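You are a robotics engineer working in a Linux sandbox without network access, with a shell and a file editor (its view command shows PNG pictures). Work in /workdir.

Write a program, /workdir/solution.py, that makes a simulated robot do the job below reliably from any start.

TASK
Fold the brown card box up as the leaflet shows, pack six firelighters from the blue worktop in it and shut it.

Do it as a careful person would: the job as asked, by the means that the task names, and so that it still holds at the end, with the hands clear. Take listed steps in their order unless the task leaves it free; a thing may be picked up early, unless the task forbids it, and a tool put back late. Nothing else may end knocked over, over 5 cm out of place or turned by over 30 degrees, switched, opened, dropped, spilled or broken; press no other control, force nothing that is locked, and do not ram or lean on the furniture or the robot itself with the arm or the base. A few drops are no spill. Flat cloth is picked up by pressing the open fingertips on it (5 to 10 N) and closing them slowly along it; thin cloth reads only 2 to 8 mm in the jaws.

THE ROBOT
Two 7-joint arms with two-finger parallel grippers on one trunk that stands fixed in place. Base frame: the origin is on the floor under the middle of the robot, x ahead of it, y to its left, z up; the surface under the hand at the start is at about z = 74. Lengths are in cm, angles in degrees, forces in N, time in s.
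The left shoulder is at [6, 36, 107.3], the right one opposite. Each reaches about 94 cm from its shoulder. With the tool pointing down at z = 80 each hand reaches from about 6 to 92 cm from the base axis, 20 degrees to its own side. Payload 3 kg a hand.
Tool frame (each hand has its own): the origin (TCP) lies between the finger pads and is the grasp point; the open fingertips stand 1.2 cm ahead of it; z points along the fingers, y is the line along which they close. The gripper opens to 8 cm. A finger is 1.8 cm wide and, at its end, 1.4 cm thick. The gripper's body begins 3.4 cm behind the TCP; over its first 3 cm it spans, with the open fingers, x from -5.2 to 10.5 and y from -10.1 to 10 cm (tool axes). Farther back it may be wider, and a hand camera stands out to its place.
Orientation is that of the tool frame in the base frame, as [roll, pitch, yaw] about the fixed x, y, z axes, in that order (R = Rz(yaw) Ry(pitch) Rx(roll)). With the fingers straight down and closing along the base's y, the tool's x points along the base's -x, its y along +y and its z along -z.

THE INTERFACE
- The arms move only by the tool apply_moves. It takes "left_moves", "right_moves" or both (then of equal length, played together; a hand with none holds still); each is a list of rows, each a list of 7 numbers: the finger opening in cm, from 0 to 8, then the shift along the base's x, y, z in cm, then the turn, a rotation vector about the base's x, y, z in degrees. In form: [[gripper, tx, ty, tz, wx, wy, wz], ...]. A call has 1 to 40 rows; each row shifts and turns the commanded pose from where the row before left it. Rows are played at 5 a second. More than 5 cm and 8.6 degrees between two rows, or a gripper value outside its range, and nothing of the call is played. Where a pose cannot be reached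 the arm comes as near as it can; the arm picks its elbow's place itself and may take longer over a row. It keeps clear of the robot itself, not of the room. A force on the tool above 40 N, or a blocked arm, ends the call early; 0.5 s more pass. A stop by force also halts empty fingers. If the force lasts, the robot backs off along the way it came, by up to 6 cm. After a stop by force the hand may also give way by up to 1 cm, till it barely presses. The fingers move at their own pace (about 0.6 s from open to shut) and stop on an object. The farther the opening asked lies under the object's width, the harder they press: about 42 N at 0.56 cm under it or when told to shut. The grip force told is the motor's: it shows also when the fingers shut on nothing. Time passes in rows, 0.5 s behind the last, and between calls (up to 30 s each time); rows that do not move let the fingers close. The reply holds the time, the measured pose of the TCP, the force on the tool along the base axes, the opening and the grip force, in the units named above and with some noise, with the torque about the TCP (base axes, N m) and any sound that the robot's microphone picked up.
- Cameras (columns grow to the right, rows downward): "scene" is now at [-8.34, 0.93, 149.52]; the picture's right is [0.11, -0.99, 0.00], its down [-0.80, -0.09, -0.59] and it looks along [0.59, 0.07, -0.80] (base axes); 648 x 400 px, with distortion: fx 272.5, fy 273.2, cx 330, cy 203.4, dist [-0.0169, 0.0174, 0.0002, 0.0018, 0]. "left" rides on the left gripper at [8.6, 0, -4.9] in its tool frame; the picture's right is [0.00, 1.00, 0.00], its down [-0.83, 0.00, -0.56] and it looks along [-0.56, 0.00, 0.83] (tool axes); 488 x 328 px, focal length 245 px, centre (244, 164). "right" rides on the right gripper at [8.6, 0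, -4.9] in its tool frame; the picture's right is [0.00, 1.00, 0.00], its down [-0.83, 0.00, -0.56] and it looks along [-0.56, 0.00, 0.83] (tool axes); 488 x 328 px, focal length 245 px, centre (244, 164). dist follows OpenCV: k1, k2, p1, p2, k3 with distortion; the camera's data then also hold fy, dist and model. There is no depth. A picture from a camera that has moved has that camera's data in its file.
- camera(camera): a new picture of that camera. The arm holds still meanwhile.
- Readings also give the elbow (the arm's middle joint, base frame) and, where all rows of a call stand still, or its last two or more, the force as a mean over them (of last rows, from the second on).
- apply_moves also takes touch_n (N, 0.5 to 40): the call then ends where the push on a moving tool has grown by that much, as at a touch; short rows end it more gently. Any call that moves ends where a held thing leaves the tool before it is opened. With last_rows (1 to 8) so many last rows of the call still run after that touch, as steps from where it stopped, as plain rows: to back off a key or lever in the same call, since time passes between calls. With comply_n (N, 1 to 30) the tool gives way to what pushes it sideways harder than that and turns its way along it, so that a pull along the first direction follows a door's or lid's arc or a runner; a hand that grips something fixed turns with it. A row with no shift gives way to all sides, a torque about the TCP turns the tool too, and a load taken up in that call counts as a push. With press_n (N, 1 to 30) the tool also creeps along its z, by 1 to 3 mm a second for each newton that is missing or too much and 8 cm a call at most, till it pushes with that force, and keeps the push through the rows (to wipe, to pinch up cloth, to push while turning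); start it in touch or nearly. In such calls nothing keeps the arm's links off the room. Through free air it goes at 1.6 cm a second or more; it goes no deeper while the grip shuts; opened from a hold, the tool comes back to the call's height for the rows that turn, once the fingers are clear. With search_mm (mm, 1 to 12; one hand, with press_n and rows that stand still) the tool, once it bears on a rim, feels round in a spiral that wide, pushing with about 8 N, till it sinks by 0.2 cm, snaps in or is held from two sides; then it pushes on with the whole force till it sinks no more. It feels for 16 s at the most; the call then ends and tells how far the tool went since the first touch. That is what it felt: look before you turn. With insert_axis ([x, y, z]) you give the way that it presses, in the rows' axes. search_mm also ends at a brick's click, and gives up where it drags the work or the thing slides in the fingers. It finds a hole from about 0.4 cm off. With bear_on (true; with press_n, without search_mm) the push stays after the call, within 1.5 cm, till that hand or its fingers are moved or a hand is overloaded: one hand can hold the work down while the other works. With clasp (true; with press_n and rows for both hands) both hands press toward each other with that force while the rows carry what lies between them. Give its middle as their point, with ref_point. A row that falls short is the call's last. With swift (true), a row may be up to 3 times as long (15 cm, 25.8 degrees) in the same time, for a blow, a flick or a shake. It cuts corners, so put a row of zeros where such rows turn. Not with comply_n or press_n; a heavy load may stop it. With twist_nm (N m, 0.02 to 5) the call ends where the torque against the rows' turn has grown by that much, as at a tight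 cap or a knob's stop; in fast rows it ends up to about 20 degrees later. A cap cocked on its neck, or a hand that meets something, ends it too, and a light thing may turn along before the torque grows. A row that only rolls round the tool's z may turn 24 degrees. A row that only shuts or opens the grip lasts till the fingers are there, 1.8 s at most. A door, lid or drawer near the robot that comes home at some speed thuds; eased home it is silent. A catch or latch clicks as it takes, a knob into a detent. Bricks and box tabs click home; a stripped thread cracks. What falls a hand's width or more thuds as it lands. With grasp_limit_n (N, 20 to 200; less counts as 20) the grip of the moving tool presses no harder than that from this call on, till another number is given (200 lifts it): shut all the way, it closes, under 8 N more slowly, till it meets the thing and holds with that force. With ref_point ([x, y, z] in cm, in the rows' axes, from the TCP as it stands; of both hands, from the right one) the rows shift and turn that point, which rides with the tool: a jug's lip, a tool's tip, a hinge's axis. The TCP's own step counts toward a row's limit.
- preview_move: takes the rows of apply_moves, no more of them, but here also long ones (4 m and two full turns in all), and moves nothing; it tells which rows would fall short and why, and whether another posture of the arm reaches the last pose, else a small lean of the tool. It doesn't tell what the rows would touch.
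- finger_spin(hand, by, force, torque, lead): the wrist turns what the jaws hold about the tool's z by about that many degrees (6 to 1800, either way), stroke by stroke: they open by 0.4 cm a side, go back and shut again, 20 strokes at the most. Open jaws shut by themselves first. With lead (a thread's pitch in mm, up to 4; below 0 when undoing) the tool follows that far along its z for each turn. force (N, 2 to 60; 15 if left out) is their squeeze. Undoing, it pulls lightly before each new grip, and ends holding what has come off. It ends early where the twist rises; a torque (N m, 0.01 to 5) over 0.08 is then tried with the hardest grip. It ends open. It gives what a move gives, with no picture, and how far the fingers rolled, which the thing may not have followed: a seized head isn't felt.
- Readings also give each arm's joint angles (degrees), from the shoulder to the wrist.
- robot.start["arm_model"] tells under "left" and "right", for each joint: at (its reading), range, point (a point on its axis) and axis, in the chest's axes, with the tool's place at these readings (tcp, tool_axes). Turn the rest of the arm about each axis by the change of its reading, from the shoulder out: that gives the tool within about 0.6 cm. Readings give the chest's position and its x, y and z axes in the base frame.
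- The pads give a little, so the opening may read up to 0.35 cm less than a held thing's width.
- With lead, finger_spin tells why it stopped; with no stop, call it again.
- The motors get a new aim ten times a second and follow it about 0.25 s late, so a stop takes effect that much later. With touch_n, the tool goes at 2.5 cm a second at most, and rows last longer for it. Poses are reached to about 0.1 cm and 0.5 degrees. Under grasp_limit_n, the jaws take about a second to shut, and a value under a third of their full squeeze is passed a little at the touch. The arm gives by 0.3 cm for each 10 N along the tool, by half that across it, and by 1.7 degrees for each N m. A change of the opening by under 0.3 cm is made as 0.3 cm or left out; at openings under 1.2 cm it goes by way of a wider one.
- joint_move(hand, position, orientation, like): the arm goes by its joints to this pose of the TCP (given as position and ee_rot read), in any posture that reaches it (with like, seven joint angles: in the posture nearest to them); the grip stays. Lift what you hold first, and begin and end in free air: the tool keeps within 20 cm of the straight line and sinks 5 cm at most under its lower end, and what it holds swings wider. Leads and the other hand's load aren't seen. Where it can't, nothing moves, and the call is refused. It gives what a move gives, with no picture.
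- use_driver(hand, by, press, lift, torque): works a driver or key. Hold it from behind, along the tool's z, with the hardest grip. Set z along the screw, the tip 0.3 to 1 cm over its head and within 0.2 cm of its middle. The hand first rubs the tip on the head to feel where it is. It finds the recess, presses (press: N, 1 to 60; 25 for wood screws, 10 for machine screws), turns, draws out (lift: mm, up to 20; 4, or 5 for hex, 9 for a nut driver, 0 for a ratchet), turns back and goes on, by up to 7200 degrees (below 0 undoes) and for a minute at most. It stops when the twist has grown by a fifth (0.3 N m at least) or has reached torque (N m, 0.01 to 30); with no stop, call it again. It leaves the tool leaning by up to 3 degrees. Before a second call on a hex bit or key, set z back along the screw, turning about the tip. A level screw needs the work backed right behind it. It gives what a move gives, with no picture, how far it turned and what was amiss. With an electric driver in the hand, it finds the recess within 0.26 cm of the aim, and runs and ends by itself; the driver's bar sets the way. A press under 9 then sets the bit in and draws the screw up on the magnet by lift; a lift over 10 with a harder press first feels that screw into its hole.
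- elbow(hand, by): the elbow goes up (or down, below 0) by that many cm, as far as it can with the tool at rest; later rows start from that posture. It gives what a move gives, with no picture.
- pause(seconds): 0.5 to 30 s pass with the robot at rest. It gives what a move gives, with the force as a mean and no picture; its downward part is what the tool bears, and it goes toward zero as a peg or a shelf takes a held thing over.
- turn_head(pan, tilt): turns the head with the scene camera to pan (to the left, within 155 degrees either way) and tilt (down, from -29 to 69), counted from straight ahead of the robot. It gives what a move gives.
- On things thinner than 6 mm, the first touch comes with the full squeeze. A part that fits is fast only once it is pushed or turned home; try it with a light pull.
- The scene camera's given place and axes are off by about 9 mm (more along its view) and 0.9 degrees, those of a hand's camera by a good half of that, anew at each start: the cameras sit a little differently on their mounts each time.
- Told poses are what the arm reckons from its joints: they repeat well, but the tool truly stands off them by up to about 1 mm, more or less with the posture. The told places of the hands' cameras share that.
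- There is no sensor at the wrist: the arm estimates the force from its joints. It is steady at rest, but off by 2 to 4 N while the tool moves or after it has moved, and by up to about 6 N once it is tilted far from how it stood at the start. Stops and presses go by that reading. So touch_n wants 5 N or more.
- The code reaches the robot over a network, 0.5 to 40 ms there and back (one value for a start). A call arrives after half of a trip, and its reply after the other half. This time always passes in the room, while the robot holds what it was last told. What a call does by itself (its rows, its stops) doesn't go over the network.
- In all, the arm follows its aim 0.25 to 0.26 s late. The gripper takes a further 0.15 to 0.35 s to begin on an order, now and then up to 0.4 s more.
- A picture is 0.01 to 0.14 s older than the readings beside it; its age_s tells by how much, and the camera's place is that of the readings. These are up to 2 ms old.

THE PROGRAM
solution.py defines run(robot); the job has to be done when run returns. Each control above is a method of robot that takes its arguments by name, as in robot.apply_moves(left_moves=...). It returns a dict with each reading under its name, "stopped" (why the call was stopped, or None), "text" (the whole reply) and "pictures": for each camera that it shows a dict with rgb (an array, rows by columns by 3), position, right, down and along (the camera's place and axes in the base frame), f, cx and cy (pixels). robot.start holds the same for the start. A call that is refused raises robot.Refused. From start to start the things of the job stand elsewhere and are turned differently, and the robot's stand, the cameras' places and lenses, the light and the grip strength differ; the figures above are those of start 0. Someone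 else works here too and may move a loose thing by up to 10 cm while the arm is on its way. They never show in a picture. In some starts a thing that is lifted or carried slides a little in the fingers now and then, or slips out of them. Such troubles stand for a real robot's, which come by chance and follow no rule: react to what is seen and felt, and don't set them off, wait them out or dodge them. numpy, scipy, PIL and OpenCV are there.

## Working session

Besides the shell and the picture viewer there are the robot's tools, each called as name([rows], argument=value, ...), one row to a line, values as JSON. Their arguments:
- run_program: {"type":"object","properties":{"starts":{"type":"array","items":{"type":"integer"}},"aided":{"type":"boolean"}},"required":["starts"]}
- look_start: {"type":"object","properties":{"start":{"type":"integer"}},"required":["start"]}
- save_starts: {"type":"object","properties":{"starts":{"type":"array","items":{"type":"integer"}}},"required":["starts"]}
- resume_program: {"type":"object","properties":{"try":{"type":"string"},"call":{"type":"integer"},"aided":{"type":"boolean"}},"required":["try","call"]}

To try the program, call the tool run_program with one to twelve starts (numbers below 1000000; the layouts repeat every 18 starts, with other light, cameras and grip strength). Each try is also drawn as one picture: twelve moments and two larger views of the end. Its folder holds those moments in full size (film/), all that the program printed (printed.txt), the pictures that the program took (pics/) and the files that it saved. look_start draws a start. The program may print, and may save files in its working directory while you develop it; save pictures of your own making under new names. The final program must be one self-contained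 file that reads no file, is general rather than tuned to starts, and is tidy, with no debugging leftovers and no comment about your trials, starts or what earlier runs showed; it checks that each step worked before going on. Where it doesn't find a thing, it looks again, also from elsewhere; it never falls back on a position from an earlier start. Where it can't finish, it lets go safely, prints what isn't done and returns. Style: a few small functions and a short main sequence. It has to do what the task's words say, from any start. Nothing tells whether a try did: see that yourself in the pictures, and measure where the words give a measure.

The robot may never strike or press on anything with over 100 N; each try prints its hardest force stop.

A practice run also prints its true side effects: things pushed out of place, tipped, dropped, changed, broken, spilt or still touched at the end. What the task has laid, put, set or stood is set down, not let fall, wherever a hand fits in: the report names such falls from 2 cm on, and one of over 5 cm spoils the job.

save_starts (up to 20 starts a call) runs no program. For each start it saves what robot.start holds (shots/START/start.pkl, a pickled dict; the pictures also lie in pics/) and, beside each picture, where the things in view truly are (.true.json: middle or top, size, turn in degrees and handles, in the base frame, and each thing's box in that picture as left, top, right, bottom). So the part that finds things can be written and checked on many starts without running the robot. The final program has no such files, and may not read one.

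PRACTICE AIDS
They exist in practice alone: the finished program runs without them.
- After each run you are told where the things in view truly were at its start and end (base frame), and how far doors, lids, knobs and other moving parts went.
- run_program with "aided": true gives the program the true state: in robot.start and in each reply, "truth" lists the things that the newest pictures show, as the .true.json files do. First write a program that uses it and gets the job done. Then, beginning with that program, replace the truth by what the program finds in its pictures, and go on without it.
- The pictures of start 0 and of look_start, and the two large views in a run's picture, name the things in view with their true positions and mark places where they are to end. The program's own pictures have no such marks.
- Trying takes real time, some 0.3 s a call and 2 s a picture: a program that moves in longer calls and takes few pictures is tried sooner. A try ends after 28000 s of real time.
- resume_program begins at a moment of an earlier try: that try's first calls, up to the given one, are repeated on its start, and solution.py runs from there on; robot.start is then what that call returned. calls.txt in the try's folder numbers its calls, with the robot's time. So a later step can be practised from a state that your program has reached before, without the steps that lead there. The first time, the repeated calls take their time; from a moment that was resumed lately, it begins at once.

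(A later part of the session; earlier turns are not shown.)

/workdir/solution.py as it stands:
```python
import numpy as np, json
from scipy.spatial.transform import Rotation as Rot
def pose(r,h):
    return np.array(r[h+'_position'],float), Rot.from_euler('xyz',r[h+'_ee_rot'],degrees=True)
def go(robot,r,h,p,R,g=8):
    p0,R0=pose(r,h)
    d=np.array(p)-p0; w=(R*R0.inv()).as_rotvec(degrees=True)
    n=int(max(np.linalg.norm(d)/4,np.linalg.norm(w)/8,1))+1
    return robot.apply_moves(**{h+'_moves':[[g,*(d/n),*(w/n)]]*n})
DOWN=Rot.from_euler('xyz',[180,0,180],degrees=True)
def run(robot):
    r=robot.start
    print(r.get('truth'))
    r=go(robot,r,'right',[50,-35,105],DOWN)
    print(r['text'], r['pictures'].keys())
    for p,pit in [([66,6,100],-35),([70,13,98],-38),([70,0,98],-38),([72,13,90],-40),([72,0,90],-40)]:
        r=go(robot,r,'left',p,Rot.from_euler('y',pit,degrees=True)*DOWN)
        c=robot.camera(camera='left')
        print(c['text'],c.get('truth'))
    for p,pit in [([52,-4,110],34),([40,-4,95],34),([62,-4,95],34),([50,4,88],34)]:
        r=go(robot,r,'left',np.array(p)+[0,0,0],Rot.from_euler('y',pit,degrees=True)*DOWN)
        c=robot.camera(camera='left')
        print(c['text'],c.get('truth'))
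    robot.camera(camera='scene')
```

run_program(starts=[0], aided=true)

```text
start 0: the program ran to its end; ended at 16 s after 20 calls; force stops 0; side effects: none; picture: runs/003_start0/film.png
truly, at the start (base frame, cm): brown card box middle [46.7, -3.9, 74.1], turned -89.0 degrees; firelighter middle [53.0, 23.5, 75.3], turned 40.0 degrees; brown card box inside top [46.9, -3.9, 74.3], turned -89.0 degrees; firelighter middle [55.4, -31.7, 75.3], turned 83.0 degrees; firelighter middle [44.1, 21.3, 75.3], turned -89.0 degrees; firelighter middle [40.4, 34.0, 75.3], turned -60.0 degrees; firelighter middle [42.8, -21.9, 75.3], turned 54.0 degrees; firelighter middle [52.6, -22.6, 75.3], turned 177.0 degrees; brown card box right back ear middle [55.9, -14.8, 74.1], turned to 0.0 degrees (shut 90.0, open 0.0); brown card box right side middle [46.8, -15.0, 74.1], turned to 0.0 degrees (shut 90.0, open 0.0); brown card box right lid wing middle [64.8, -13.8, 74.1], turned to 0.0 degrees (shut 90.0, open 0.0); brown card box left back ear middle [55.6, 7.3, 74.1], turned to 0.0 degrees (shut 90.0, open 0.0); brown card box left side middle [46.6, 7.2, 74.1], turned to 0.0 degrees (shut 90.0, open 0.0); brown card box left lid wing middle [64.5, 6.5, 74.1], turned to 0.0 degrees (shut 90.0, open 0.0); brown card box right front ear middle [37.6, -15.1, 74.1], turned to 0.0 degrees (shut 90.0, open 0.0); brown card box back wall middle [55.8, -3.8, 74.1], turned to -0.0 degrees (shut 90.0, open 0.0)
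truly, at the end (base frame, cm): brown card box middle [46.7, -3.9, 74.1], turned -89.0 degrees; firelighter middle [53.0, 23.5, 75.3], turned 40.0 degrees; brown card box inside top [46.9, -3.9, 74.3], turned -89.0 degrees; firelighter middle [55.4, -31.7, 75.3], turned 83.0 degrees; firelighter middle [44.1, 21.3, 75.3], turned -89.0 degrees; firelighter middle [40.4, 34.0, 75.3], turned -60.0 degrees; firelighter middle [42.8, -21.9, 75.3], turned 54.0 degrees; firelighter middle [52.6, -22.6, 75.3], turned 177.0 degrees; brown card box left side middle [46.6, 7.2, 74.1], turned to 0.0 degrees (shut 90.0, open 0.0); brown card box left back ear middle [55.6, 7.3, 74.1], turned to 0.0 degrees (shut 90.0, open 0.0); brown card box back wall middle [55.8, -3.8, 74.1], turned to -0.0 degrees (shut 90.0, open 0.0); brown card box left front ear middle [37.3, 7.1, 74.1], turned to 0.0 degrees (shut 90.0, open 0.0); brown card box front wall middle [37.6, -4.0, 74.1], turned to -0.0 degrees (shut 90.0, open 0.0); brown card box left lid wing middle [64.5, 6.5, 74.1], turned to 0.0 degrees (shut 90.0, open 0.0); brown card box lid middle [64.4, -3.6, 74.1], turned to 0.0 degrees (shut 90.0, open 0.0); brown card box wall top middle [35.3, -4.0, 74.1], turned to -0.0 degrees (shut 90.0, open 0.0)
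truly, parts that move: brown card box right back ear turns from 90 (shut) to 0 (open) degrees: 0 at the start, 0 to 0 on the way, 0 at the end; brown card box right side turns from 90 (shut) to 0 (open) degrees: 0 at the start, 0 to 0 on the way, 0 at the end; brown card box right lid wing turns from 90 (shut) to 0 (open) degrees: 0 at the start, 0 to 0 on the way, 0 at the end; brown card box left back ear turns from 90 (shut) to 0 (open) degrees: 0 at the start, 0 to 0 on the way, 0 at the end; brown card box left side turns from 90 (shut) to 0 (open) degrees: 0 at the start, 0 to 0 on the way, 0 at the end; brown card box left lid wing turns from 90 (shut) to 0 (open) degrees: 0 at the start, 0 to 0 on the way, 0 at the end; brown card box right front ear turns from 90 (shut) to 0 (open) degrees: 0 at the start, 0 to 0 on the way, 0 at the end; brown card box back wall turns from 90 (shut) to 0 (open) degrees: -0 at the start, -0 to -0 on the way, -0 at the end
, 14.3, 0.3], 'yaw': -89.0, 'tilt': 0, 'foot_top_z': [74.0, 74.3]}, {'name': 'firelighter', 'centre': [53.0, 23.5, 75.3], 'size': [4.6, 4.5, 2.6], 'yaw': 40.0, 'tilt': 0, 'foot_top_z': [74.0, 76.6]}, {'name': 'brown card box inside', 'top': [46.9, -3.9, 74.3], 'size': [15.6, 10.6], 'yaw': -89.0}, {'name': 'firelighter', 'centre': [55.4, -31.7, 75.3], 'size': [4.6, 4.5, 2.6], 'yaw': 83.0, 'tilt': 0, 'foot_top_z': [74.0, 76.6]}, {'name': 'firelighter', 'centre': [44.1, 21.3, 75.3], 'size': [4.6, 4.5, 2.6], 'yaw': -89.0, 'tilt': 0, 'foot_top_z': [74.0, 76.6]}, {'name': 'firelighter', 'centre': [40.4, 34.0, 75.3], 'size': [4.6, 4.5, 2.6], 'yaw': -60.0, 'tilt': 0, 'foot_top_z': [74.0, 76.6]}, {'name': 'firelighter', 'centre': [42.8, -21.9, 75.3], 'size': [4.6, 4.5, 2.6], 'yaw': 54.0, 'tilt': 0, 'foot_top_z': [74.0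, 76.6]}, {'name': 'firelighter', 'centre': [52.6, -22.6, 75.3], 'size': [4.6, 4.5, 2.6], 'yaw': 177.0, 'tilt': 0, 'foot_top_z': [74.0, 76.6]}, {'name': 'brown card box left side', 'centre': [46.6, 7.2, 74.1], 'moves': 'turns', 'axis': [1.0, 0.01, 0.0], 'pivot': [46.6, 5.3, 74.1], 'now': 0.0, 'shut_open': [90.0, 0.0]}, {'name': 'brown card box left back ear', 'centre': [55.6, 7.3, 74.1], 'handles': [[57.2, 6.5, 74.1]], 'moves': 'turns', 'axis': [0.01, -1.0, 0.0], 'pivot': [53.4, 7.4, 74.1], 'now': 0.0, 'shut_open': [90.0, 0.0]}, {'name': 'brown card box back wall', 'centre': [55.8, -3.8, 74.1], 'moves': 'turns', 'axis': [0.01, -1.0, 0.0], 'pivot': [53.9, -3.8, 74.1], 'now': -0.0, 'shut_open': [90.0, 0.0]}, {'name': 'brown card box left front ear', 'centre': [37.3, 7.1, 74.1], 'handles': [[35.5, 6.3, 74.1]], 'moves': 'turns', 'axis': [-0.01, 1.0, 0.0], 'pivot': [39.7, 7.2, 74.1], 'now': 0.0, 'shut_open': [90.0, 0.0]}, {'name': 'brown card box front wall', 'centre': [37.6, -4.0, 74.1], 'moves': 'turns', 'axis': [-0.01, 1.0, 0.0], 'pivot': [39.5, -4.0, 74.1], 'now': -0.0, 'shut_open': [90.0, 0.0]}, {'name': 'brown card box left lid wing', 'centre': [64.5, 6.5, 74.1], 'handles': [[65.4, 7.4, 74.1]], 'moves': 'turns', 'axis': [1.0, 0.01, 0.0], 'pivot': [64.3, 5.1, 74.1], 'now': 0.0, 'shut_open': [90.0, 0.0]}, {'name': 'brown card box lid', 'centre': [64.4, -3.6, 74.1], 'moves': 'turns', 'axis': [0.01, -1.0, 0.0], 'pivot': [57.8, -3.7, 74.1], 'now': 0.0, 'shut_open': [90.0, 0.0]}, {'name': 'brown card box wall top', 'centre': [35.3, -4.0, 74.1], 'moves': 'turns', 'axis': [-0.01, 1.0, 0.0], 'pivot': [35.6, -4.0, 74.1], 'now': -0.0, 'shut_open': [90.0, 0.0]}]
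```

```bash
cd /workdir; ls runs/003_start0 runs/003_start0/pics; cat runs/003_start0/calls.txt; head -c 3500 runs/003_start0/printed.txt | tail -c 1500; python3 -c "
import cv2,numpy as np,glob
f=sorted(glob.glob('runs/003_start0/pics/*left.png'));print(f)
ims=[cv2.imread(x) for x in f if '000_' not in x]
ims=[cv2.resize(cv2.rotate(i,cv2.ROTATE_180),None,fx=2,fy=2,interpolation=cv2.INTER_CUBIC) for i in ims]
cv2.imwrite('pics/a.png',np.vstack([np.hstack(ims[1:3]),np.hstack(ims[3:5])]))
cv2.imwrite('pics/a0.png',ims[0])
cv2.imwrite('pics/b.png',np.vstack([np.hstack(ims[5:7]),np.hstack(ims[7:9])]))
"
```

```text
runs/003_start0:
calls.txt
film
film.png
pics
printed.txt
solution.py

runs/003_start0/pics:
000_left.json
000_left.png
000_right.json
000_right.png
000_scene.json
000_scene.png
003_left.json
003_left.png
005_left.json
005_left.png
008_left.json
008_left.png
010_left.json
010_left.png
012_left.json
012_left.png
015_left.json
015_left.png
017_left.json
017_left.png
019_left.json
019_left.png
022_left.json
022_left.png
023_scene.json
023_scene.png
1 1.3 s apply_moves
2 3.0 s apply_moves
3 3.1 s camera
4 4.2 s apply_moves
5 4.2 s camera
6 5.7 s apply_moves
7 5.7 s camera
8 7.0 s apply_moves
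9 7.0 s camera
10 8.3 s apply_moves
11 8.4 s camera
12 11.0 s apply_moves
13 11.1 s camera
14 12.6 s apply_moves
15 12.6 s camera
16 14.4 s apply_moves
17 14.5 s camera
18 16.1 s apply_moves
19 16.1 s camera
20 16.1 s camera
, 5.3, 74.1], 'now': 0.0, 'shut_open': [90.0, 0.0]}, {'name': 'brown card box left lid wing', 'centre': [64.5, 6.5, 74.1], 'handles': [[65.4, 7.4, 74.1]], 'moves': 'turns', 'axis': [1.0, 0.01, 0.0], 'pivot': [64.3, 5.1, 74.1], 'now': 0.0, 'shut_open': [90.0, 0.0]}, {'name': 'brown card box right front ear', 'centre': [37.6, -15.1, 74.1], 'handles': [[35.8, -14.7, 74.1]], 'moves': 'turns', 'axis': [-0.01, 1.0, 0.0], 'pivot': [40.0, -15.1, 74.1], 'now': 0.0, 'shut_open': [90.0, 0.0]}, {'name': 'brown card box back wall', 'centre': [55.8, -3.8, 74.1], 'moves': 'turns', 'axis': [0.01, -1.0, 0.0], 'pivot': [53.9, -3.8, 74.1], 'now': -0.0, 'shut_open': [90.0, 0.0]}]
time_s: 1.3
left_position: [54.85, 24.85, 99.55]
left_ee_rot: [-180.0, 0.0, -180.0]
left_wrist_force: [0.5, -0.4, 0.2]
left_moment: [-0.19, -0.11, -0.3]
left_grip_width: 7.99
left_finger_force: 0.1
left_joint angles: [5.5, -2.5, 7.3, 133.4, 0.4, 49.0, 12.5]
left_elbow: [12.72, 34.3, 139.2]
right_position: [49.98, -34.99, 105.04]
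right_ee_rot: [179.9, 0.1, -180.0]
right_wrist_force: [1.5, -0.4, -0.8]
right_moment: [0.07, 0.23, 0.18]
right_grip_width: 7.99
right_finger_force: 0.2
right_joint angles: [3.1, -17.2, -1.8, 140.5, -0.5, 56.6, 1.7]
right_elbow: [4.61, -36.32, 139.9]
right joints allow a turn about the tool's z of: [120.0, -220.0]
chest position: [0.02, 0.02, 107.29]
chest axes: [[1.0, 0.0, -0.0001], [0.0, 1.0, -0.0001], [0.0001, 0.0001, 1.0]]
head pan, tilt: [6.6, 53.6] dict_keys([])
taken [{'name': 'brown card ['runs/003_start0/pics/000_left.png', 'runs/003_start0/pics/003_left.png', 'runs/003_start0/pics/005_left.png', 'runs/003_start0/pics/008_left.png', 'runs/003_start0/pics/010_left.png', 'runs/003_start0/pics/012_left.png', 'runs/003_start0/pics/015_left.png', 'runs/003_start0/pics/017_left.png', 'runs/003_start0/pics/019_left.png', 'runs/003_start0/pics/022_left.png']
```

View /workdir/pics/a.png

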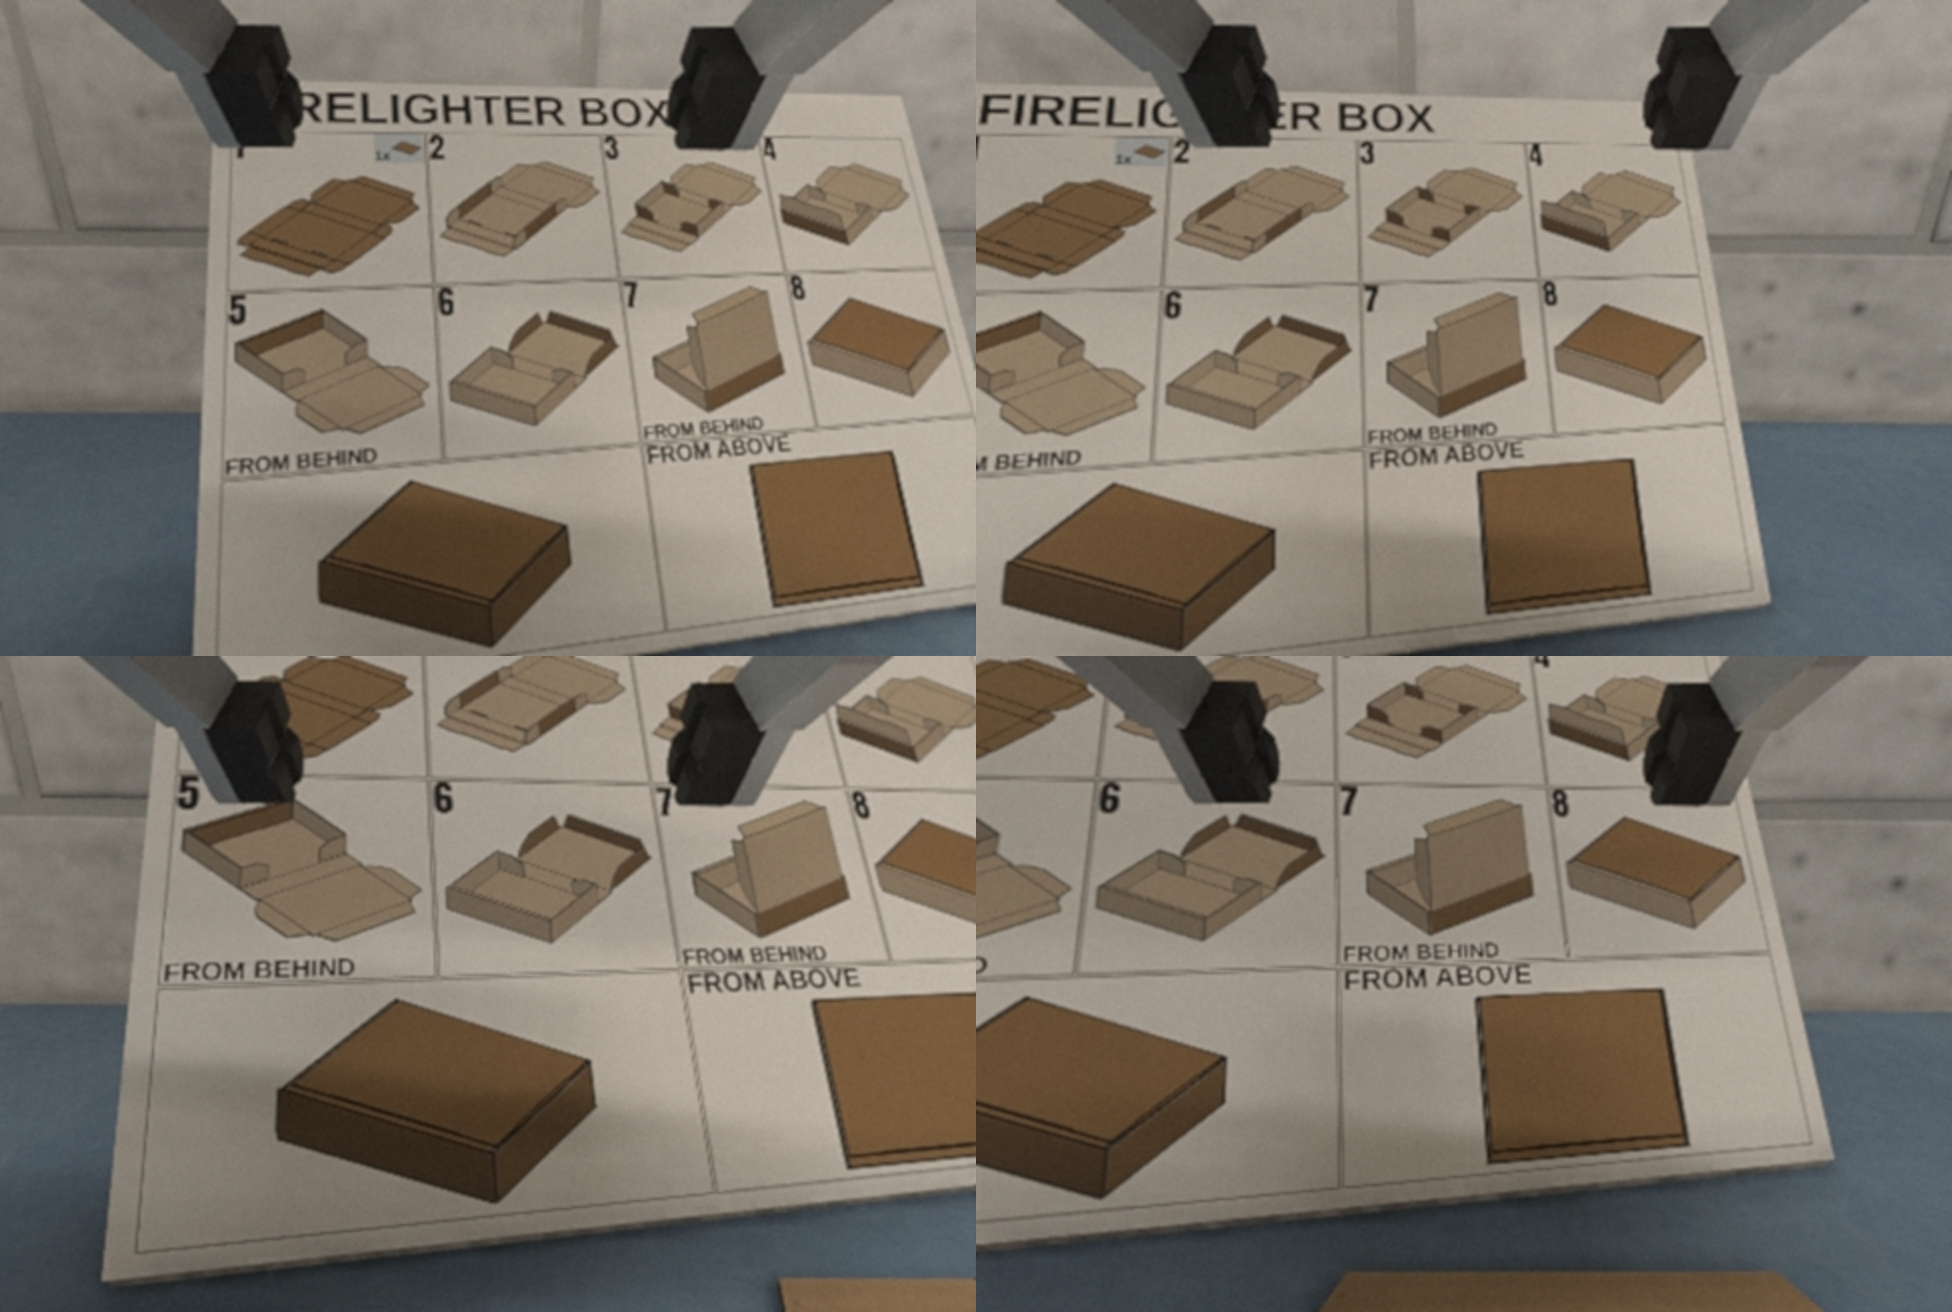

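View /workdir/pics/b.png

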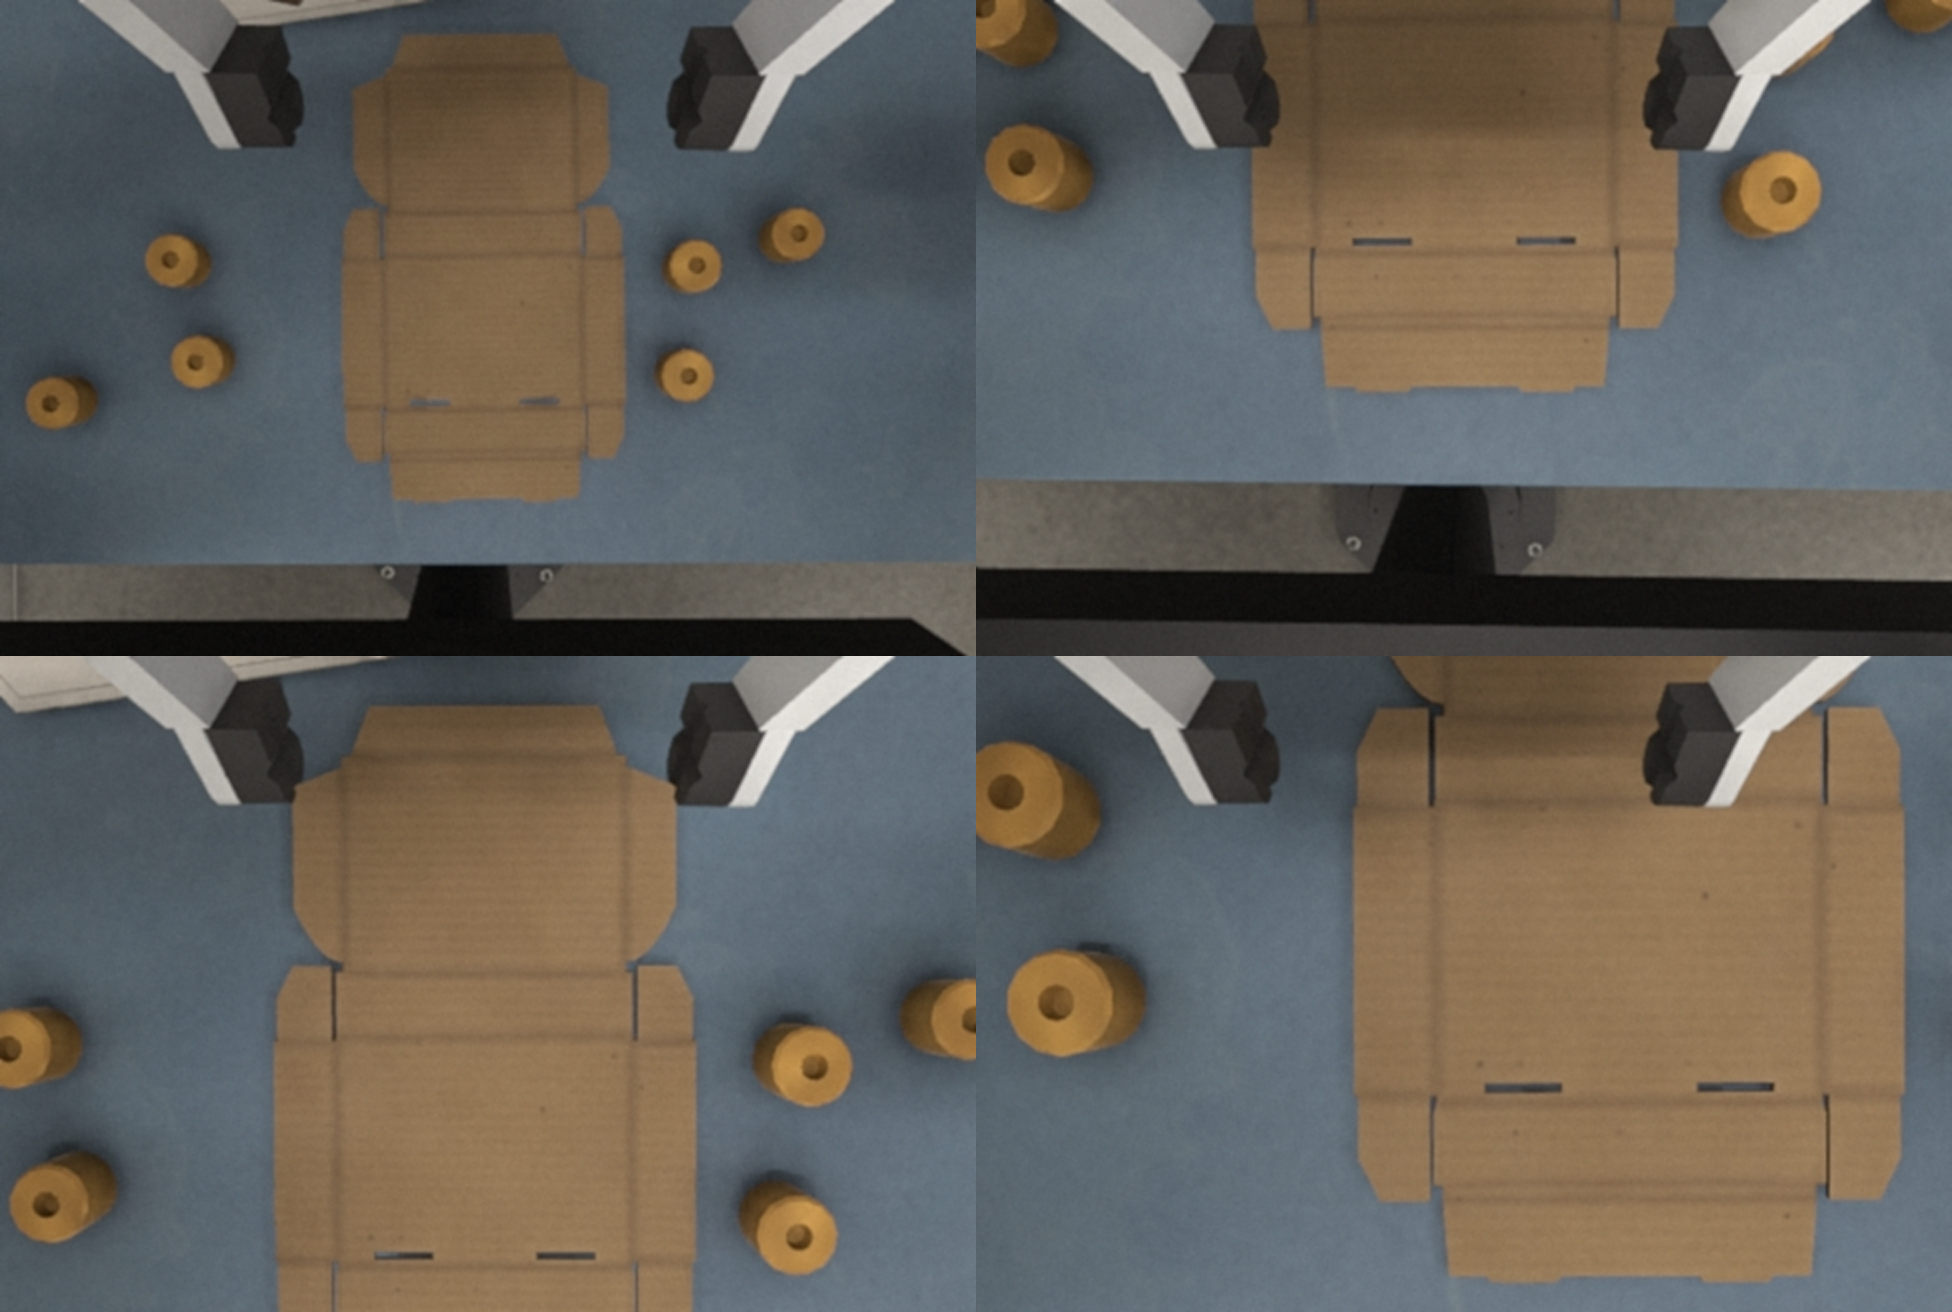

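View /workdir/runs/003_start0/film.png

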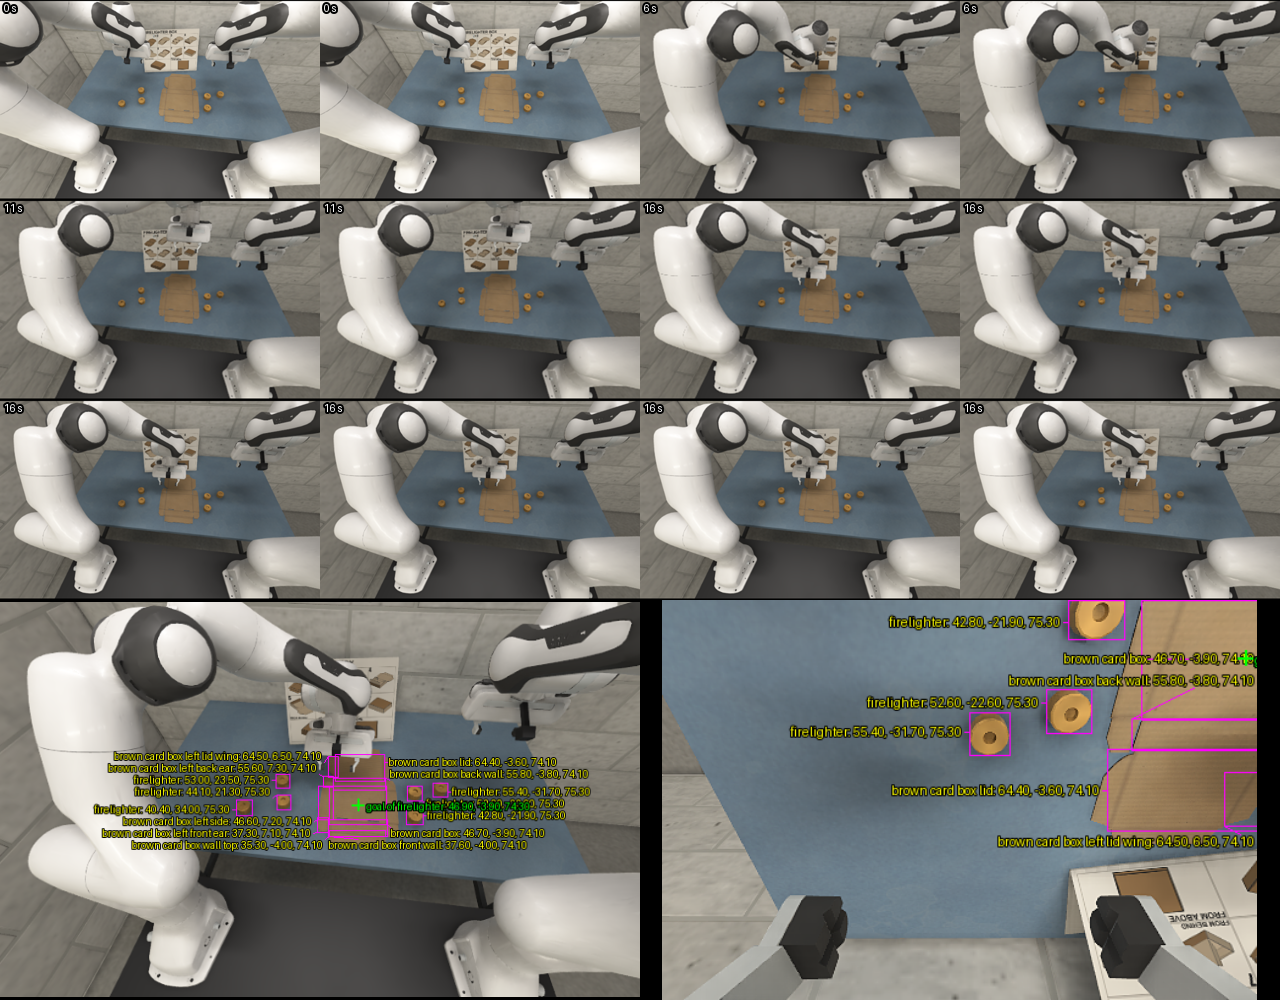

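```bash
mkdir -p /workdir/dev; cd /workdir/dev; cat > lib0.py <<'E'
import numpy as np, json, pickle, cv2
from scipy.spatial.transform import Rotation as Rot
np.set_printoptions(precision=2,suppress=True,linewidth=200)
LOG=open('log.txt','w')
def log(*a): print(*a,file=LOG,flush=True)
def rx(a): return Rot.from_euler('x',a,degrees=True)
def ry(a): return Rot.from_euler('y',a,degrees=True)
def rz(a): return Rot.from_euler('z',a,degrees=True)
DOWN=Rot.from_euler('xyz',[180,0,180],degrees=True)
HANDS=('left','right')
class Bot:
    def __init__(s,robot):
        s.robot=robot; s.r=robot.start; s.g={}; s.cmd={}; s.n=0
        for h in HANDS:
            s.cmd[h]=s.pose(h); s.g[h]=float(np.clip(round(s.r[h+'_grip_width'],1),0,8))
    def pose(s,h):
        return np.array(s.r[h+'_position'],float), Rot.from_euler('xyz',s.r[h+'_ee_rot'],degrees=True)
    def force(s,h): return np.array(s.r[h+'_wrist_force'])
    def rows(s,h,way,step,turn):
        p,R=s.cmd[h]; g=s.g[h]; out=[]
        for q,Q,*gg in way:
            q=np.array(q,float); d=q-p; w=(Q*R.inv()).as_rotvec(degrees=True)
            n=int(max(np.linalg.norm(d)/step,np.linalg.norm(w)/turn)-1e-6)+1
            g1=gg[0] if gg else g
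            out+=[[g+(g1-g)*(i+1)/n,*(d/n),*(w/n)] for i in range(n)]
            p,R,g=q,Q,g1
        return out,(p,R),g
    def move(s,step=4.5,turn=8,opt={},**ways):
        rows={}
        for h,w in ways.items(): rows[h],s.cmd[h],s.g[h]=s.rows(h,w,step,turn)
        n=max(map(len,rows.values()))
        for h in rows: rows[h]+=[[s.g[h],0,0,0,0,0,0]]*(n-len(rows[h]))
        for i in range(0,n,40):
            s.r=s.robot.apply_moves(**{h+'_moves':[[float(x) for x in r] for r in rows[h][i:i+40]] for h in rows},**opt); s.n+=1
            if s.r['stopped']:
                for h in rows: s.cmd[h]=s.pose(h)
                if 'touch_n' not in opt: log('STOP',s.n,s.r['stopped'])
                return s.r['stopped']
        for h in rows:
            e=s.pose(h)[0]-s.cmd[h][0]; a=(s.pose(h)[1]*s.cmd[h][1].inv()).magnitude()*57.3
            if np.linalg.norm(e)>0.5 or a>2: log('OFF',s.n,h,e,round(a,1))
    def cam(s,c):
        r=s.robot.camera(camera=c); s.n+=1; s.last=r; return r['pictures'][c]
    def angles(s,r=None):
        r=r or s.r
        return {t['name'][15:]:t['now'] for t in r.get('truth',[]) if 'now' in t}
E
cat > e1.py <<'E'
def run(robot):
    b=Bot(robot)
    P=np.array([58,36,0.])
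    b.move(left=[([58,38,85],DOWN,0)])
    log(list(b.r.keys()))
    log(b.r['text'])
    for g,ax,angs in [(0,'y',[0,5,10,20,30,40,50,60,-5,-10,-20]),(0,'x',[5,10,20]),(8,'x',[0,5,10,20,30,40])]:
        for a in angs:
            R=(rz(90)*ry(a)*DOWN) if ax=='y' else rx(-a)*DOWN
            z=76.3+(5.4*np.sin(np.radians(abs(a))) if g else 0)+(1 if ax=='x' and not g else 0)
            b.move(left=[([62,40,z+3],R,g),([62,40,z],R,g)])
            st=b.move(step=0.1,opt=dict(touch_n=5),left=[([62,40,z-3.5],R,g)])
            p,Q=b.pose('left')
            log(g,ax,a,p,'down in tool',Q.inv().apply([0,0,-1]).round(3).tolist(),'F',b.force('left'),b.r['left_moment'],b.r['left_grip_width'],st)
            if a==0: log(b.r['text'])
            b.move(left=[(p+[0,0,3],R,g)])
E
cat lib0.py e1.py > ../solution.py
```

```text
(no output)
```

run_program(starts=[0], aided=true)

```text
start 0: the program ran to its end; ended at 109 s after 61 calls; force stops 0; side effects: none; picture: runs/004_start0/film.png
truly, at the start (base frame, cm): brown card box middle [46.7, -3.9, 74.1], turned -89.0 degrees; firelighter middle [53.0, 23.5, 75.3], turned 40.0 degrees; brown card box inside top [46.9, -3.9, 74.3], turned -89.0 degrees; firelighter middle [55.4, -31.7, 75.3], turned 83.0 degrees; firelighter middle [44.1, 21.3, 75.3], turned -89.0 degrees; firelighter middle [40.4, 34.0, 75.3], turned -60.0 degrees; firelighter middle [42.8, -21.9, 75.3], turned 54.0 degrees; firelighter middle [52.6, -22.6, 75.3], turned 177.0 degrees; brown card box right back ear middle [55.9, -14.8, 74.1], turned to 0.0 degrees (shut 90.0, open 0.0); brown card box right side middle [46.8, -15.0, 74.1], turned to 0.0 degrees (shut 90.0, open 0.0); brown card box right lid wing middle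 [64.8, -13.8, 74.1], turned to 0.0 degrees (shut 90.0, open 0.0); brown card box left back ear middle [55.6, 7.3, 74.1], turned to 0.0 degrees (shut 90.0, open 0.0); brown card box left side middle [46.6, 7.2, 74.1], turned to 0.0 degrees (shut 90.0, open 0.0); brown card box left lid wing middle [64.5, 6.5, 74.1], turned to 0.0 degrees (shut 90.0, open 0.0); brown card box right front ear middle [37.6, -15.1, 74.1], turned to 0.0 degrees (shut 90.0, open 0.0); brown card box back wall middle [55.8, -3.8, 74.1], turned to -0.0 degrees (shut 90.0, open 0.0)
truly, at the end (base frame, cm): brown card box middle [46.7, -3.9, 74.1], turned -89.0 degrees; firelighter middle [53.0, 23.5, 75.3], turned 40.0 degrees; brown card box inside top [46.9, -3.9, 74.3], turned -89.0 degrees; firelighter middle [55.4, -31.7, 75.3], turned 83.0 degrees; firelighter middle [44.1, 21.3, 75.3], turned -89.0 degrees; firelighter middle [40.4, 34.0, 75.3], turned -60.0 degrees; firelighter middle [42.8, -21.9, 75.3], turned 54.0 degrees; firelighter middle [52.6, -22.6, 75.3], turned 177.0 degrees; brown card box right back ear middle [55.9, -14.8, 74.1], turned to 0.0 degrees (shut 90.0, open 0.0); brown card box right side middle [46.8, -15.0, 74.1], turned to 0.0 degrees (shut 90.0, open 0.0); brown card box right lid wing middle [64.8, -13.8, 74.1], turned to 0.0 degrees (shut 90.0, open 0.0); brown card box right front ear middle [37.6, -15.1, 74.1], turned to 0.0 degrees (shut 90.0, open 0.0); brown card box back wall middle [55.8, -3.8, 74.1], turned to -0.0 degrees (shut 90.0, open 0.0); brown card box left back ear middle [55.6, 7.3, 74.1], turned to 0.0 degrees (shut 90.0, open 0.0); brown card box left lid wing middle [64.5, 6.5, 74.1], turned to 0.0 degrees (shut 90.0, open 0.0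); brown card box lid middle [64.4, -3.6, 74.1], turned to 0.0 degrees (shut 90.0, open 0.0)
truly, parts that move: brown card box right back ear turns from 90 (shut) to 0 (open) degrees: 0 at the start, 0 to 0 on the way, 0 at the end; brown card box right side turns from 90 (shut) to 0 (open) degrees: 0 at the start, 0 to 0 on the way, 0 at the end; brown card box right lid wing turns from 90 (shut) to 0 (open) degrees: 0 at the start, 0 to 0 on the way, 0 at the end; brown card box left back ear turns from 90 (shut) to 0 (open) degrees: 0 at the start, 0 to 0 on the way, 0 at the end; brown card box left side turns from 90 (shut) to 0 (open) degrees: 0 at the start, 0 to 0 on the way, 0 at the end; brown card box left lid wing turns from 90 (shut) to 0 (open) degrees: 0 at the start, 0 to 0 on the way, 0 at the end; brown card box right front ear turns from 90 (shut) to 0 (open) degrees: 0 at the start, 0 to 0 on the way, 0 at the end; brown card box back wall turns from 90 (shut) to 0 (open) degrees: -0 at the start, -0 to -0 on the way, -0 at the end
```

```bash
cd /workdir; d=$(ls -d runs/* | tail -1); ls $d; grep -v '^right\|^chest\|^head' $d/log.txt
```

```text
calls.txt
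film
film.png
log.txt
pics
printed.txt
solution.py
['stopped', 'text', 'time_s', 'left_position', 'left_ee_rot', 'left_wrist_force', 'left_moment', 'left_grip_width', 'left_finger_force', 'left_joint angles', 'left_elbow', 'right_position', 'right_ee_rot', 'right_wrist_force', 'right_moment', 'right_grip_width', 'right_finger_force', 'right_joint angles', 'right_elbow', "left joints allow a turn about the tool's z of", 'chest position', 'chest axes', 'head pan, tilt', 'truth', 'pictures']
time_s: 1.5
left_position: [57.98, 37.99, 85.07]
left_ee_rot: [-179.8, -0.2, 179.7]
left_wrist_force: [0.7, -1.3, 0.5]
left_moment: [0.14, -0.19, -0.36]
left_grip_width: 0.0
left_finger_force: 30.2
left_joint angles: [-3.0, 17.1, 0.8, 133.3, -0.1, 29.8, -2.5]
left_elbow: [23.09, 36.8, 135.1]
left joints allow a turn about the tool's z of: [250.0, -160.0]
0 y 0 [61.95 40.02 75.25] down in tool [-0.0, -0.002, 1.0] F [-0.4 -0.4  1.1] [0.09, -0.24, -0.04] 0.0 stopped in row 13 (left hand): the force on the tool changed by as much as was asked; the commanded pose now lies on the row's line, as far along as the tool got
time_s: 7.7
left_position: [61.95, 40.02, 75.25]
left_ee_rot: [179.9, 0.0, -90.0]
left_wrist_force: [-0.4, -0.4, 1.1]
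left_moment: [0.09, -0.24, -0.04]
left_grip_width: 0.0
left_finger_force: 30.3
left_joint angles: [9.9, 36.4, -12.3, 121.6, 18.1, 23.9, 73.3]
left_elbow: [31.22, 33.42, 128.0]
left joints allow a turn about the tool's z of: [330.0, -70.0]
stopped in row 13 (left hand): the force on the tool changed by as much as was asked; the commanded pose now lies on the row's line, as far along as the tool got
0 y 5 [61.98 40.02 75.32] down in tool [-0.085, -0.002, 0.996] F [-0.8 -1.1  0.8] [0.05, -0.22, 0.01] 0.0 stopped in row 12 (left hand): the force on the tool changed by as much as was asked; the commanded pose now lies on the row's line, as far along as the tool got
0 y 10 [62.   40.01 75.39] down in tool [-0.175, 0.007, 0.984] F [-0.1 -1.7  0. ] [0.02, -0.08, -0.17] 0.0 stopped in row 11 (left hand): the force on the tool changed by as much as was asked; the commanded pose now lies on the row's line, as far along as the tool got
0 y 20 [62.02 40.07 75.47] down in tool [-0.344, -0.002, 0.939] F [-0.5 -2.5  1.1] [0.46, -0.23, -0.15] 0.0 stopped in row 12 (left hand): the force on the tool changed by as much as was asked; the commanded pose now lies on the row's line, as far along as the tool got
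0 y 30 [61.95 39.95 75.53] down in tool [-0.502, -0.002, 0.865] F [-0.4 -1.7  1.2] [0.19, -0.07, -0.02] 0.0 stopped in row 11 (left hand): the force on the tool changed by as much as was asked; the commanded pose now lies on the row's line, as far along as the tool got
0 y 40 [62.05 39.99 75.54] down in tool [-0.64, 0.001, 0.768] F [-0.9 -0.5  1.2] [0.19, -0.17, 0.07] 0.0 stopped in row 11 (left hand): the force on the tool changed by as much as was asked; the commanded pose now lies on the row's line, as far along as the tool got
0 y 50 [61.97 39.99 75.51] down in tool [-0.765, -0.001, 0.644] F [-1.7 -1.6  0.3] [0.19, -0.03, 0.32] 0.0 stopped in row 11 (left hand): the force on the tool changed by as much as was asked; the commanded pose now lies on the row's line, as far along as the tool got
0 y 60 [62.   39.98 76.27] down in tool [-0.865, 0.001, 0.502] F [-4.1 -1.4  1.4] [0.24, -0.17, 0.55] 0.0 stopped in row 3 (left hand): the force on the tool changed by as much as was asked; the commanded pose now lies on the row's line, as far along as the tool got
0 y -5 [62.06 39.95 75.31] down in tool [0.08, -0.003, 0.997] F [-0.5 -0.8  1. ] [0.13, -0.22, -0.25] 0.0 stopped in row 12 (left hand): the force on the tool changed by as much as was asked; the commanded pose now lies on the row's line, as far along as the tool got
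0 y -10 [61.98 40.02 75.39] down in tool [0.179, 0.002, 0.984] F [-0.7 -0.6  0.8] [-0.05, -0.25, -0.03] 0.0 stopped in row 12 (left hand): the force on the tool changed by as much as was asked; the commanded pose now lies on the row's line, as far along as the tool got
0 y -20 [61.98 40.01 75.48] down in tool [0.342, -0.0, 0.94] F [ 0.8 -1.5  0.2] [0.18, 0.08, -0.23] 0.0 stopped in row 11 (left hand): the force on the tool changed by as much as was asked; the commanded pose now lies on the row's line, as far along as the tool got
0 x 5 [62.06 40.04 75.35] down in tool [-0.003, 0.087, 0.996] F [-0.2 -0.9  1.7] [0.11, -0.18, 0.01] 0.0 stopped in row 21 (left hand): the force on the tool changed by as much as was asked; the commanded pose now lies on the row's line, as far along as the tool got
0 x 10 [61.97 39.91 75.45] down in tool [0.005, 0.177, 0.984] F [-1.2 -0.7  0.2] [0.13, -0.38, -0.01] 0.0 stopped in row 21 (left hand): the force on the tool changed by as much as was asked; the commanded pose now lies on the row's line, as far along as the tool got
0 x 20 [61.97 40.04 75.61] down in tool [-0.0, 0.34, 0.94] F [-0.2 -1.4  0.7] [0.31, -0.07, 0.14] 0.0 stopped in row 20 (left hand): the force on the tool changed by as much as was asked; the commanded pose now lies on the row's line, as far along as the tool got
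8 x 0 [62.05 40.03 75.24] down in tool [-0.002, 0.0, 1.0] F [ 0.8 -0.1  0.6] [-0.04, -0.04, -0.14] 7.99 stopped in row 14 (left hand): the force on the tool changed by as much as was asked; the commanded pose now lies on the row's line, as far along as the tool got
time_s: 81.7
left_position: [62.05, 40.03, 75.24]
left_ee_rot: [-180.0, -0.1, -179.6]
left_wrist_force: [0.8, -0.1, 0.6]
left_moment: [-0.04, -0.04, -0.14]
left_grip_width: 7.99
left_finger_force: 0.2
left_joint angles: [-8.8, 35.6, 4.1, 121.9, -6.2, 22.9, 0.7]
left_elbow: [30.9, 39.31, 128.21]
left joints allow a turn about the tool's z of: [250.0, -160.0]
stopped in row 14 (left hand): the force on the tool changed by as much as was asked; the commanded pose now lies on the row's line, as far along as the tool got
8 x 5 [61.93 39.99 75.68] down in tool [-0.002, 0.084, 0.996] F [-0.9  0.1  0.7] [-0.15, -0.36, -0.08] 7.99 stopped in row 15 (left hand): the force on the tool changed by as much as was asked; the commanded pose now lies on the row's line, as far along as the tool got
8 x 10 [62.05 40.09 76.18] down in tool [0.0, 0.175, 0.985] F [-0.2 -0.8  0.5] [0.15, -0.15, -0.17] 7.99 stopped in row 15 (left hand): the force on the tool changed by as much as was asked; the commanded pose now lies on the row's line, as far along as the tool got
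8 x 20 [62.02 39.91 77.04] down in tool [0.003, 0.342, 0.94] F [-0.3 -0.3  0.4] [-0.05, -0.11, -0.13] 7.99 stopped in row 15 (left hand): the force on the tool changed by as much as was asked; the commanded pose now lies on the row's line, as far along as the tool got
8 x 30 [61.95 40.03 77.77] down in tool [-0.002, 0.497, 0.868] F [ 0.  -1.5  1.4] [0.31, -0.01, 0.05] 7.99 stopped in row 14 (left hand): the force on the tool changed by as much as was asked; the commanded pose now lies on the row's line, as far along as the tool got
8 x 40 [61.96 39.98 78.44] down in tool [-0.0, 0.645, 0.764] F [-2.3 -1.   0.7] [0.24, -0.24, 0.21] 7.99 stopped in row 17 (left hand): the force on the tool changed by as much as was asked; the commanded pose now lies on the row's line, as far along as the tool got
```

```bash
cd /workdir/dev; cat >> lib0.py <<'E'
def truebox(r):
    t=[t for t in r['truth'] if t['name']=='brown card box'][0]
    return np.array([*t['centre'][:2],74.0]), t['yaw']+90
TIP=1.22
def at(point,R,off):
    "TCP pose that puts the tool-frame point off at the base-frame point"
    return np.array(point,float)-R.apply(off)
E
cat > e2.py <<'E'
def run(robot):
    b=Bot(robot)
    c,a=truebox(b.r); B=rz(a)
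    W=lambda u,v,z: c+B.apply([u,v,z])
    RR=B*rx(15)*rz(90)*DOWN; RL=B*rz(-90)*DOWN
    hold=lambda z:(at(W(0,-5,z),RR,[0.88,0,TIP]),RR,0)
    L=lambda v,z,R=RL:(at(W(0,v,z),R,[-0.88,0,TIP]),R,0)
    b.move(right=[hold(10),hold(1)],left=[L(15,10),L(14,0.6)])
    b.move(step=0.2,right=[hold(-0.15)])
    log('hold',b.force('right'),b.pose('right')[0]-b.cmd['right'][0])
    b.move(step=0.2,left=[L(14,0.06)])
    def rep(tag):
        p,R=b.pose('left'); q=B.inv().apply(p+R.apply([-0.88,0,TIP])-c)
        log(tag,b.n,q,'F',b.force('left'),'Fr',b.force('right'),{k:v for k,v in b.angles().items() if abs(v)>0.5},truebox(b.r))
    b.cam('right'); b.cam('scene')
    for v in [13.4,13.2,13.1,13.0]:
        b.move(step=0.2,left=[L(v,0.06)]); rep(v)
    for th in [3,6,10,15,20,25,30,40]:
        t=np.radians(th)
        b.move(step=0.2,left=[L(9.15+3.85*np.cos(t),0.06+3.85*np.sin(t))]); rep(th)
    b.cam('right')
    b.move(step=0.3,left=[L(12.5,2.0)]); rep('back')
    for v in [11,10,9.3,8.5,7.8,7,6]:
        b.move(step=0.3,left=[L(v,2.0)]); rep(('push',v))
        b.move(step=1,left=[L(14,2.0)]); rep('   rel')
        b.r=robot.pause(seconds=3); rep('   3s')
    for i in range(3):
        b.r=robot.pause(seconds=20); rep('   20s')
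    b.cam('right'); b.cam('left')
E
cat lib0.py e2.py > ../solution.py
cat > last.sh <<'E'
ls -dt /workdir/runs/*/ | head -${1:-1} | tail -1
E
chmod +x last.sh
```

```text
(no output)
```

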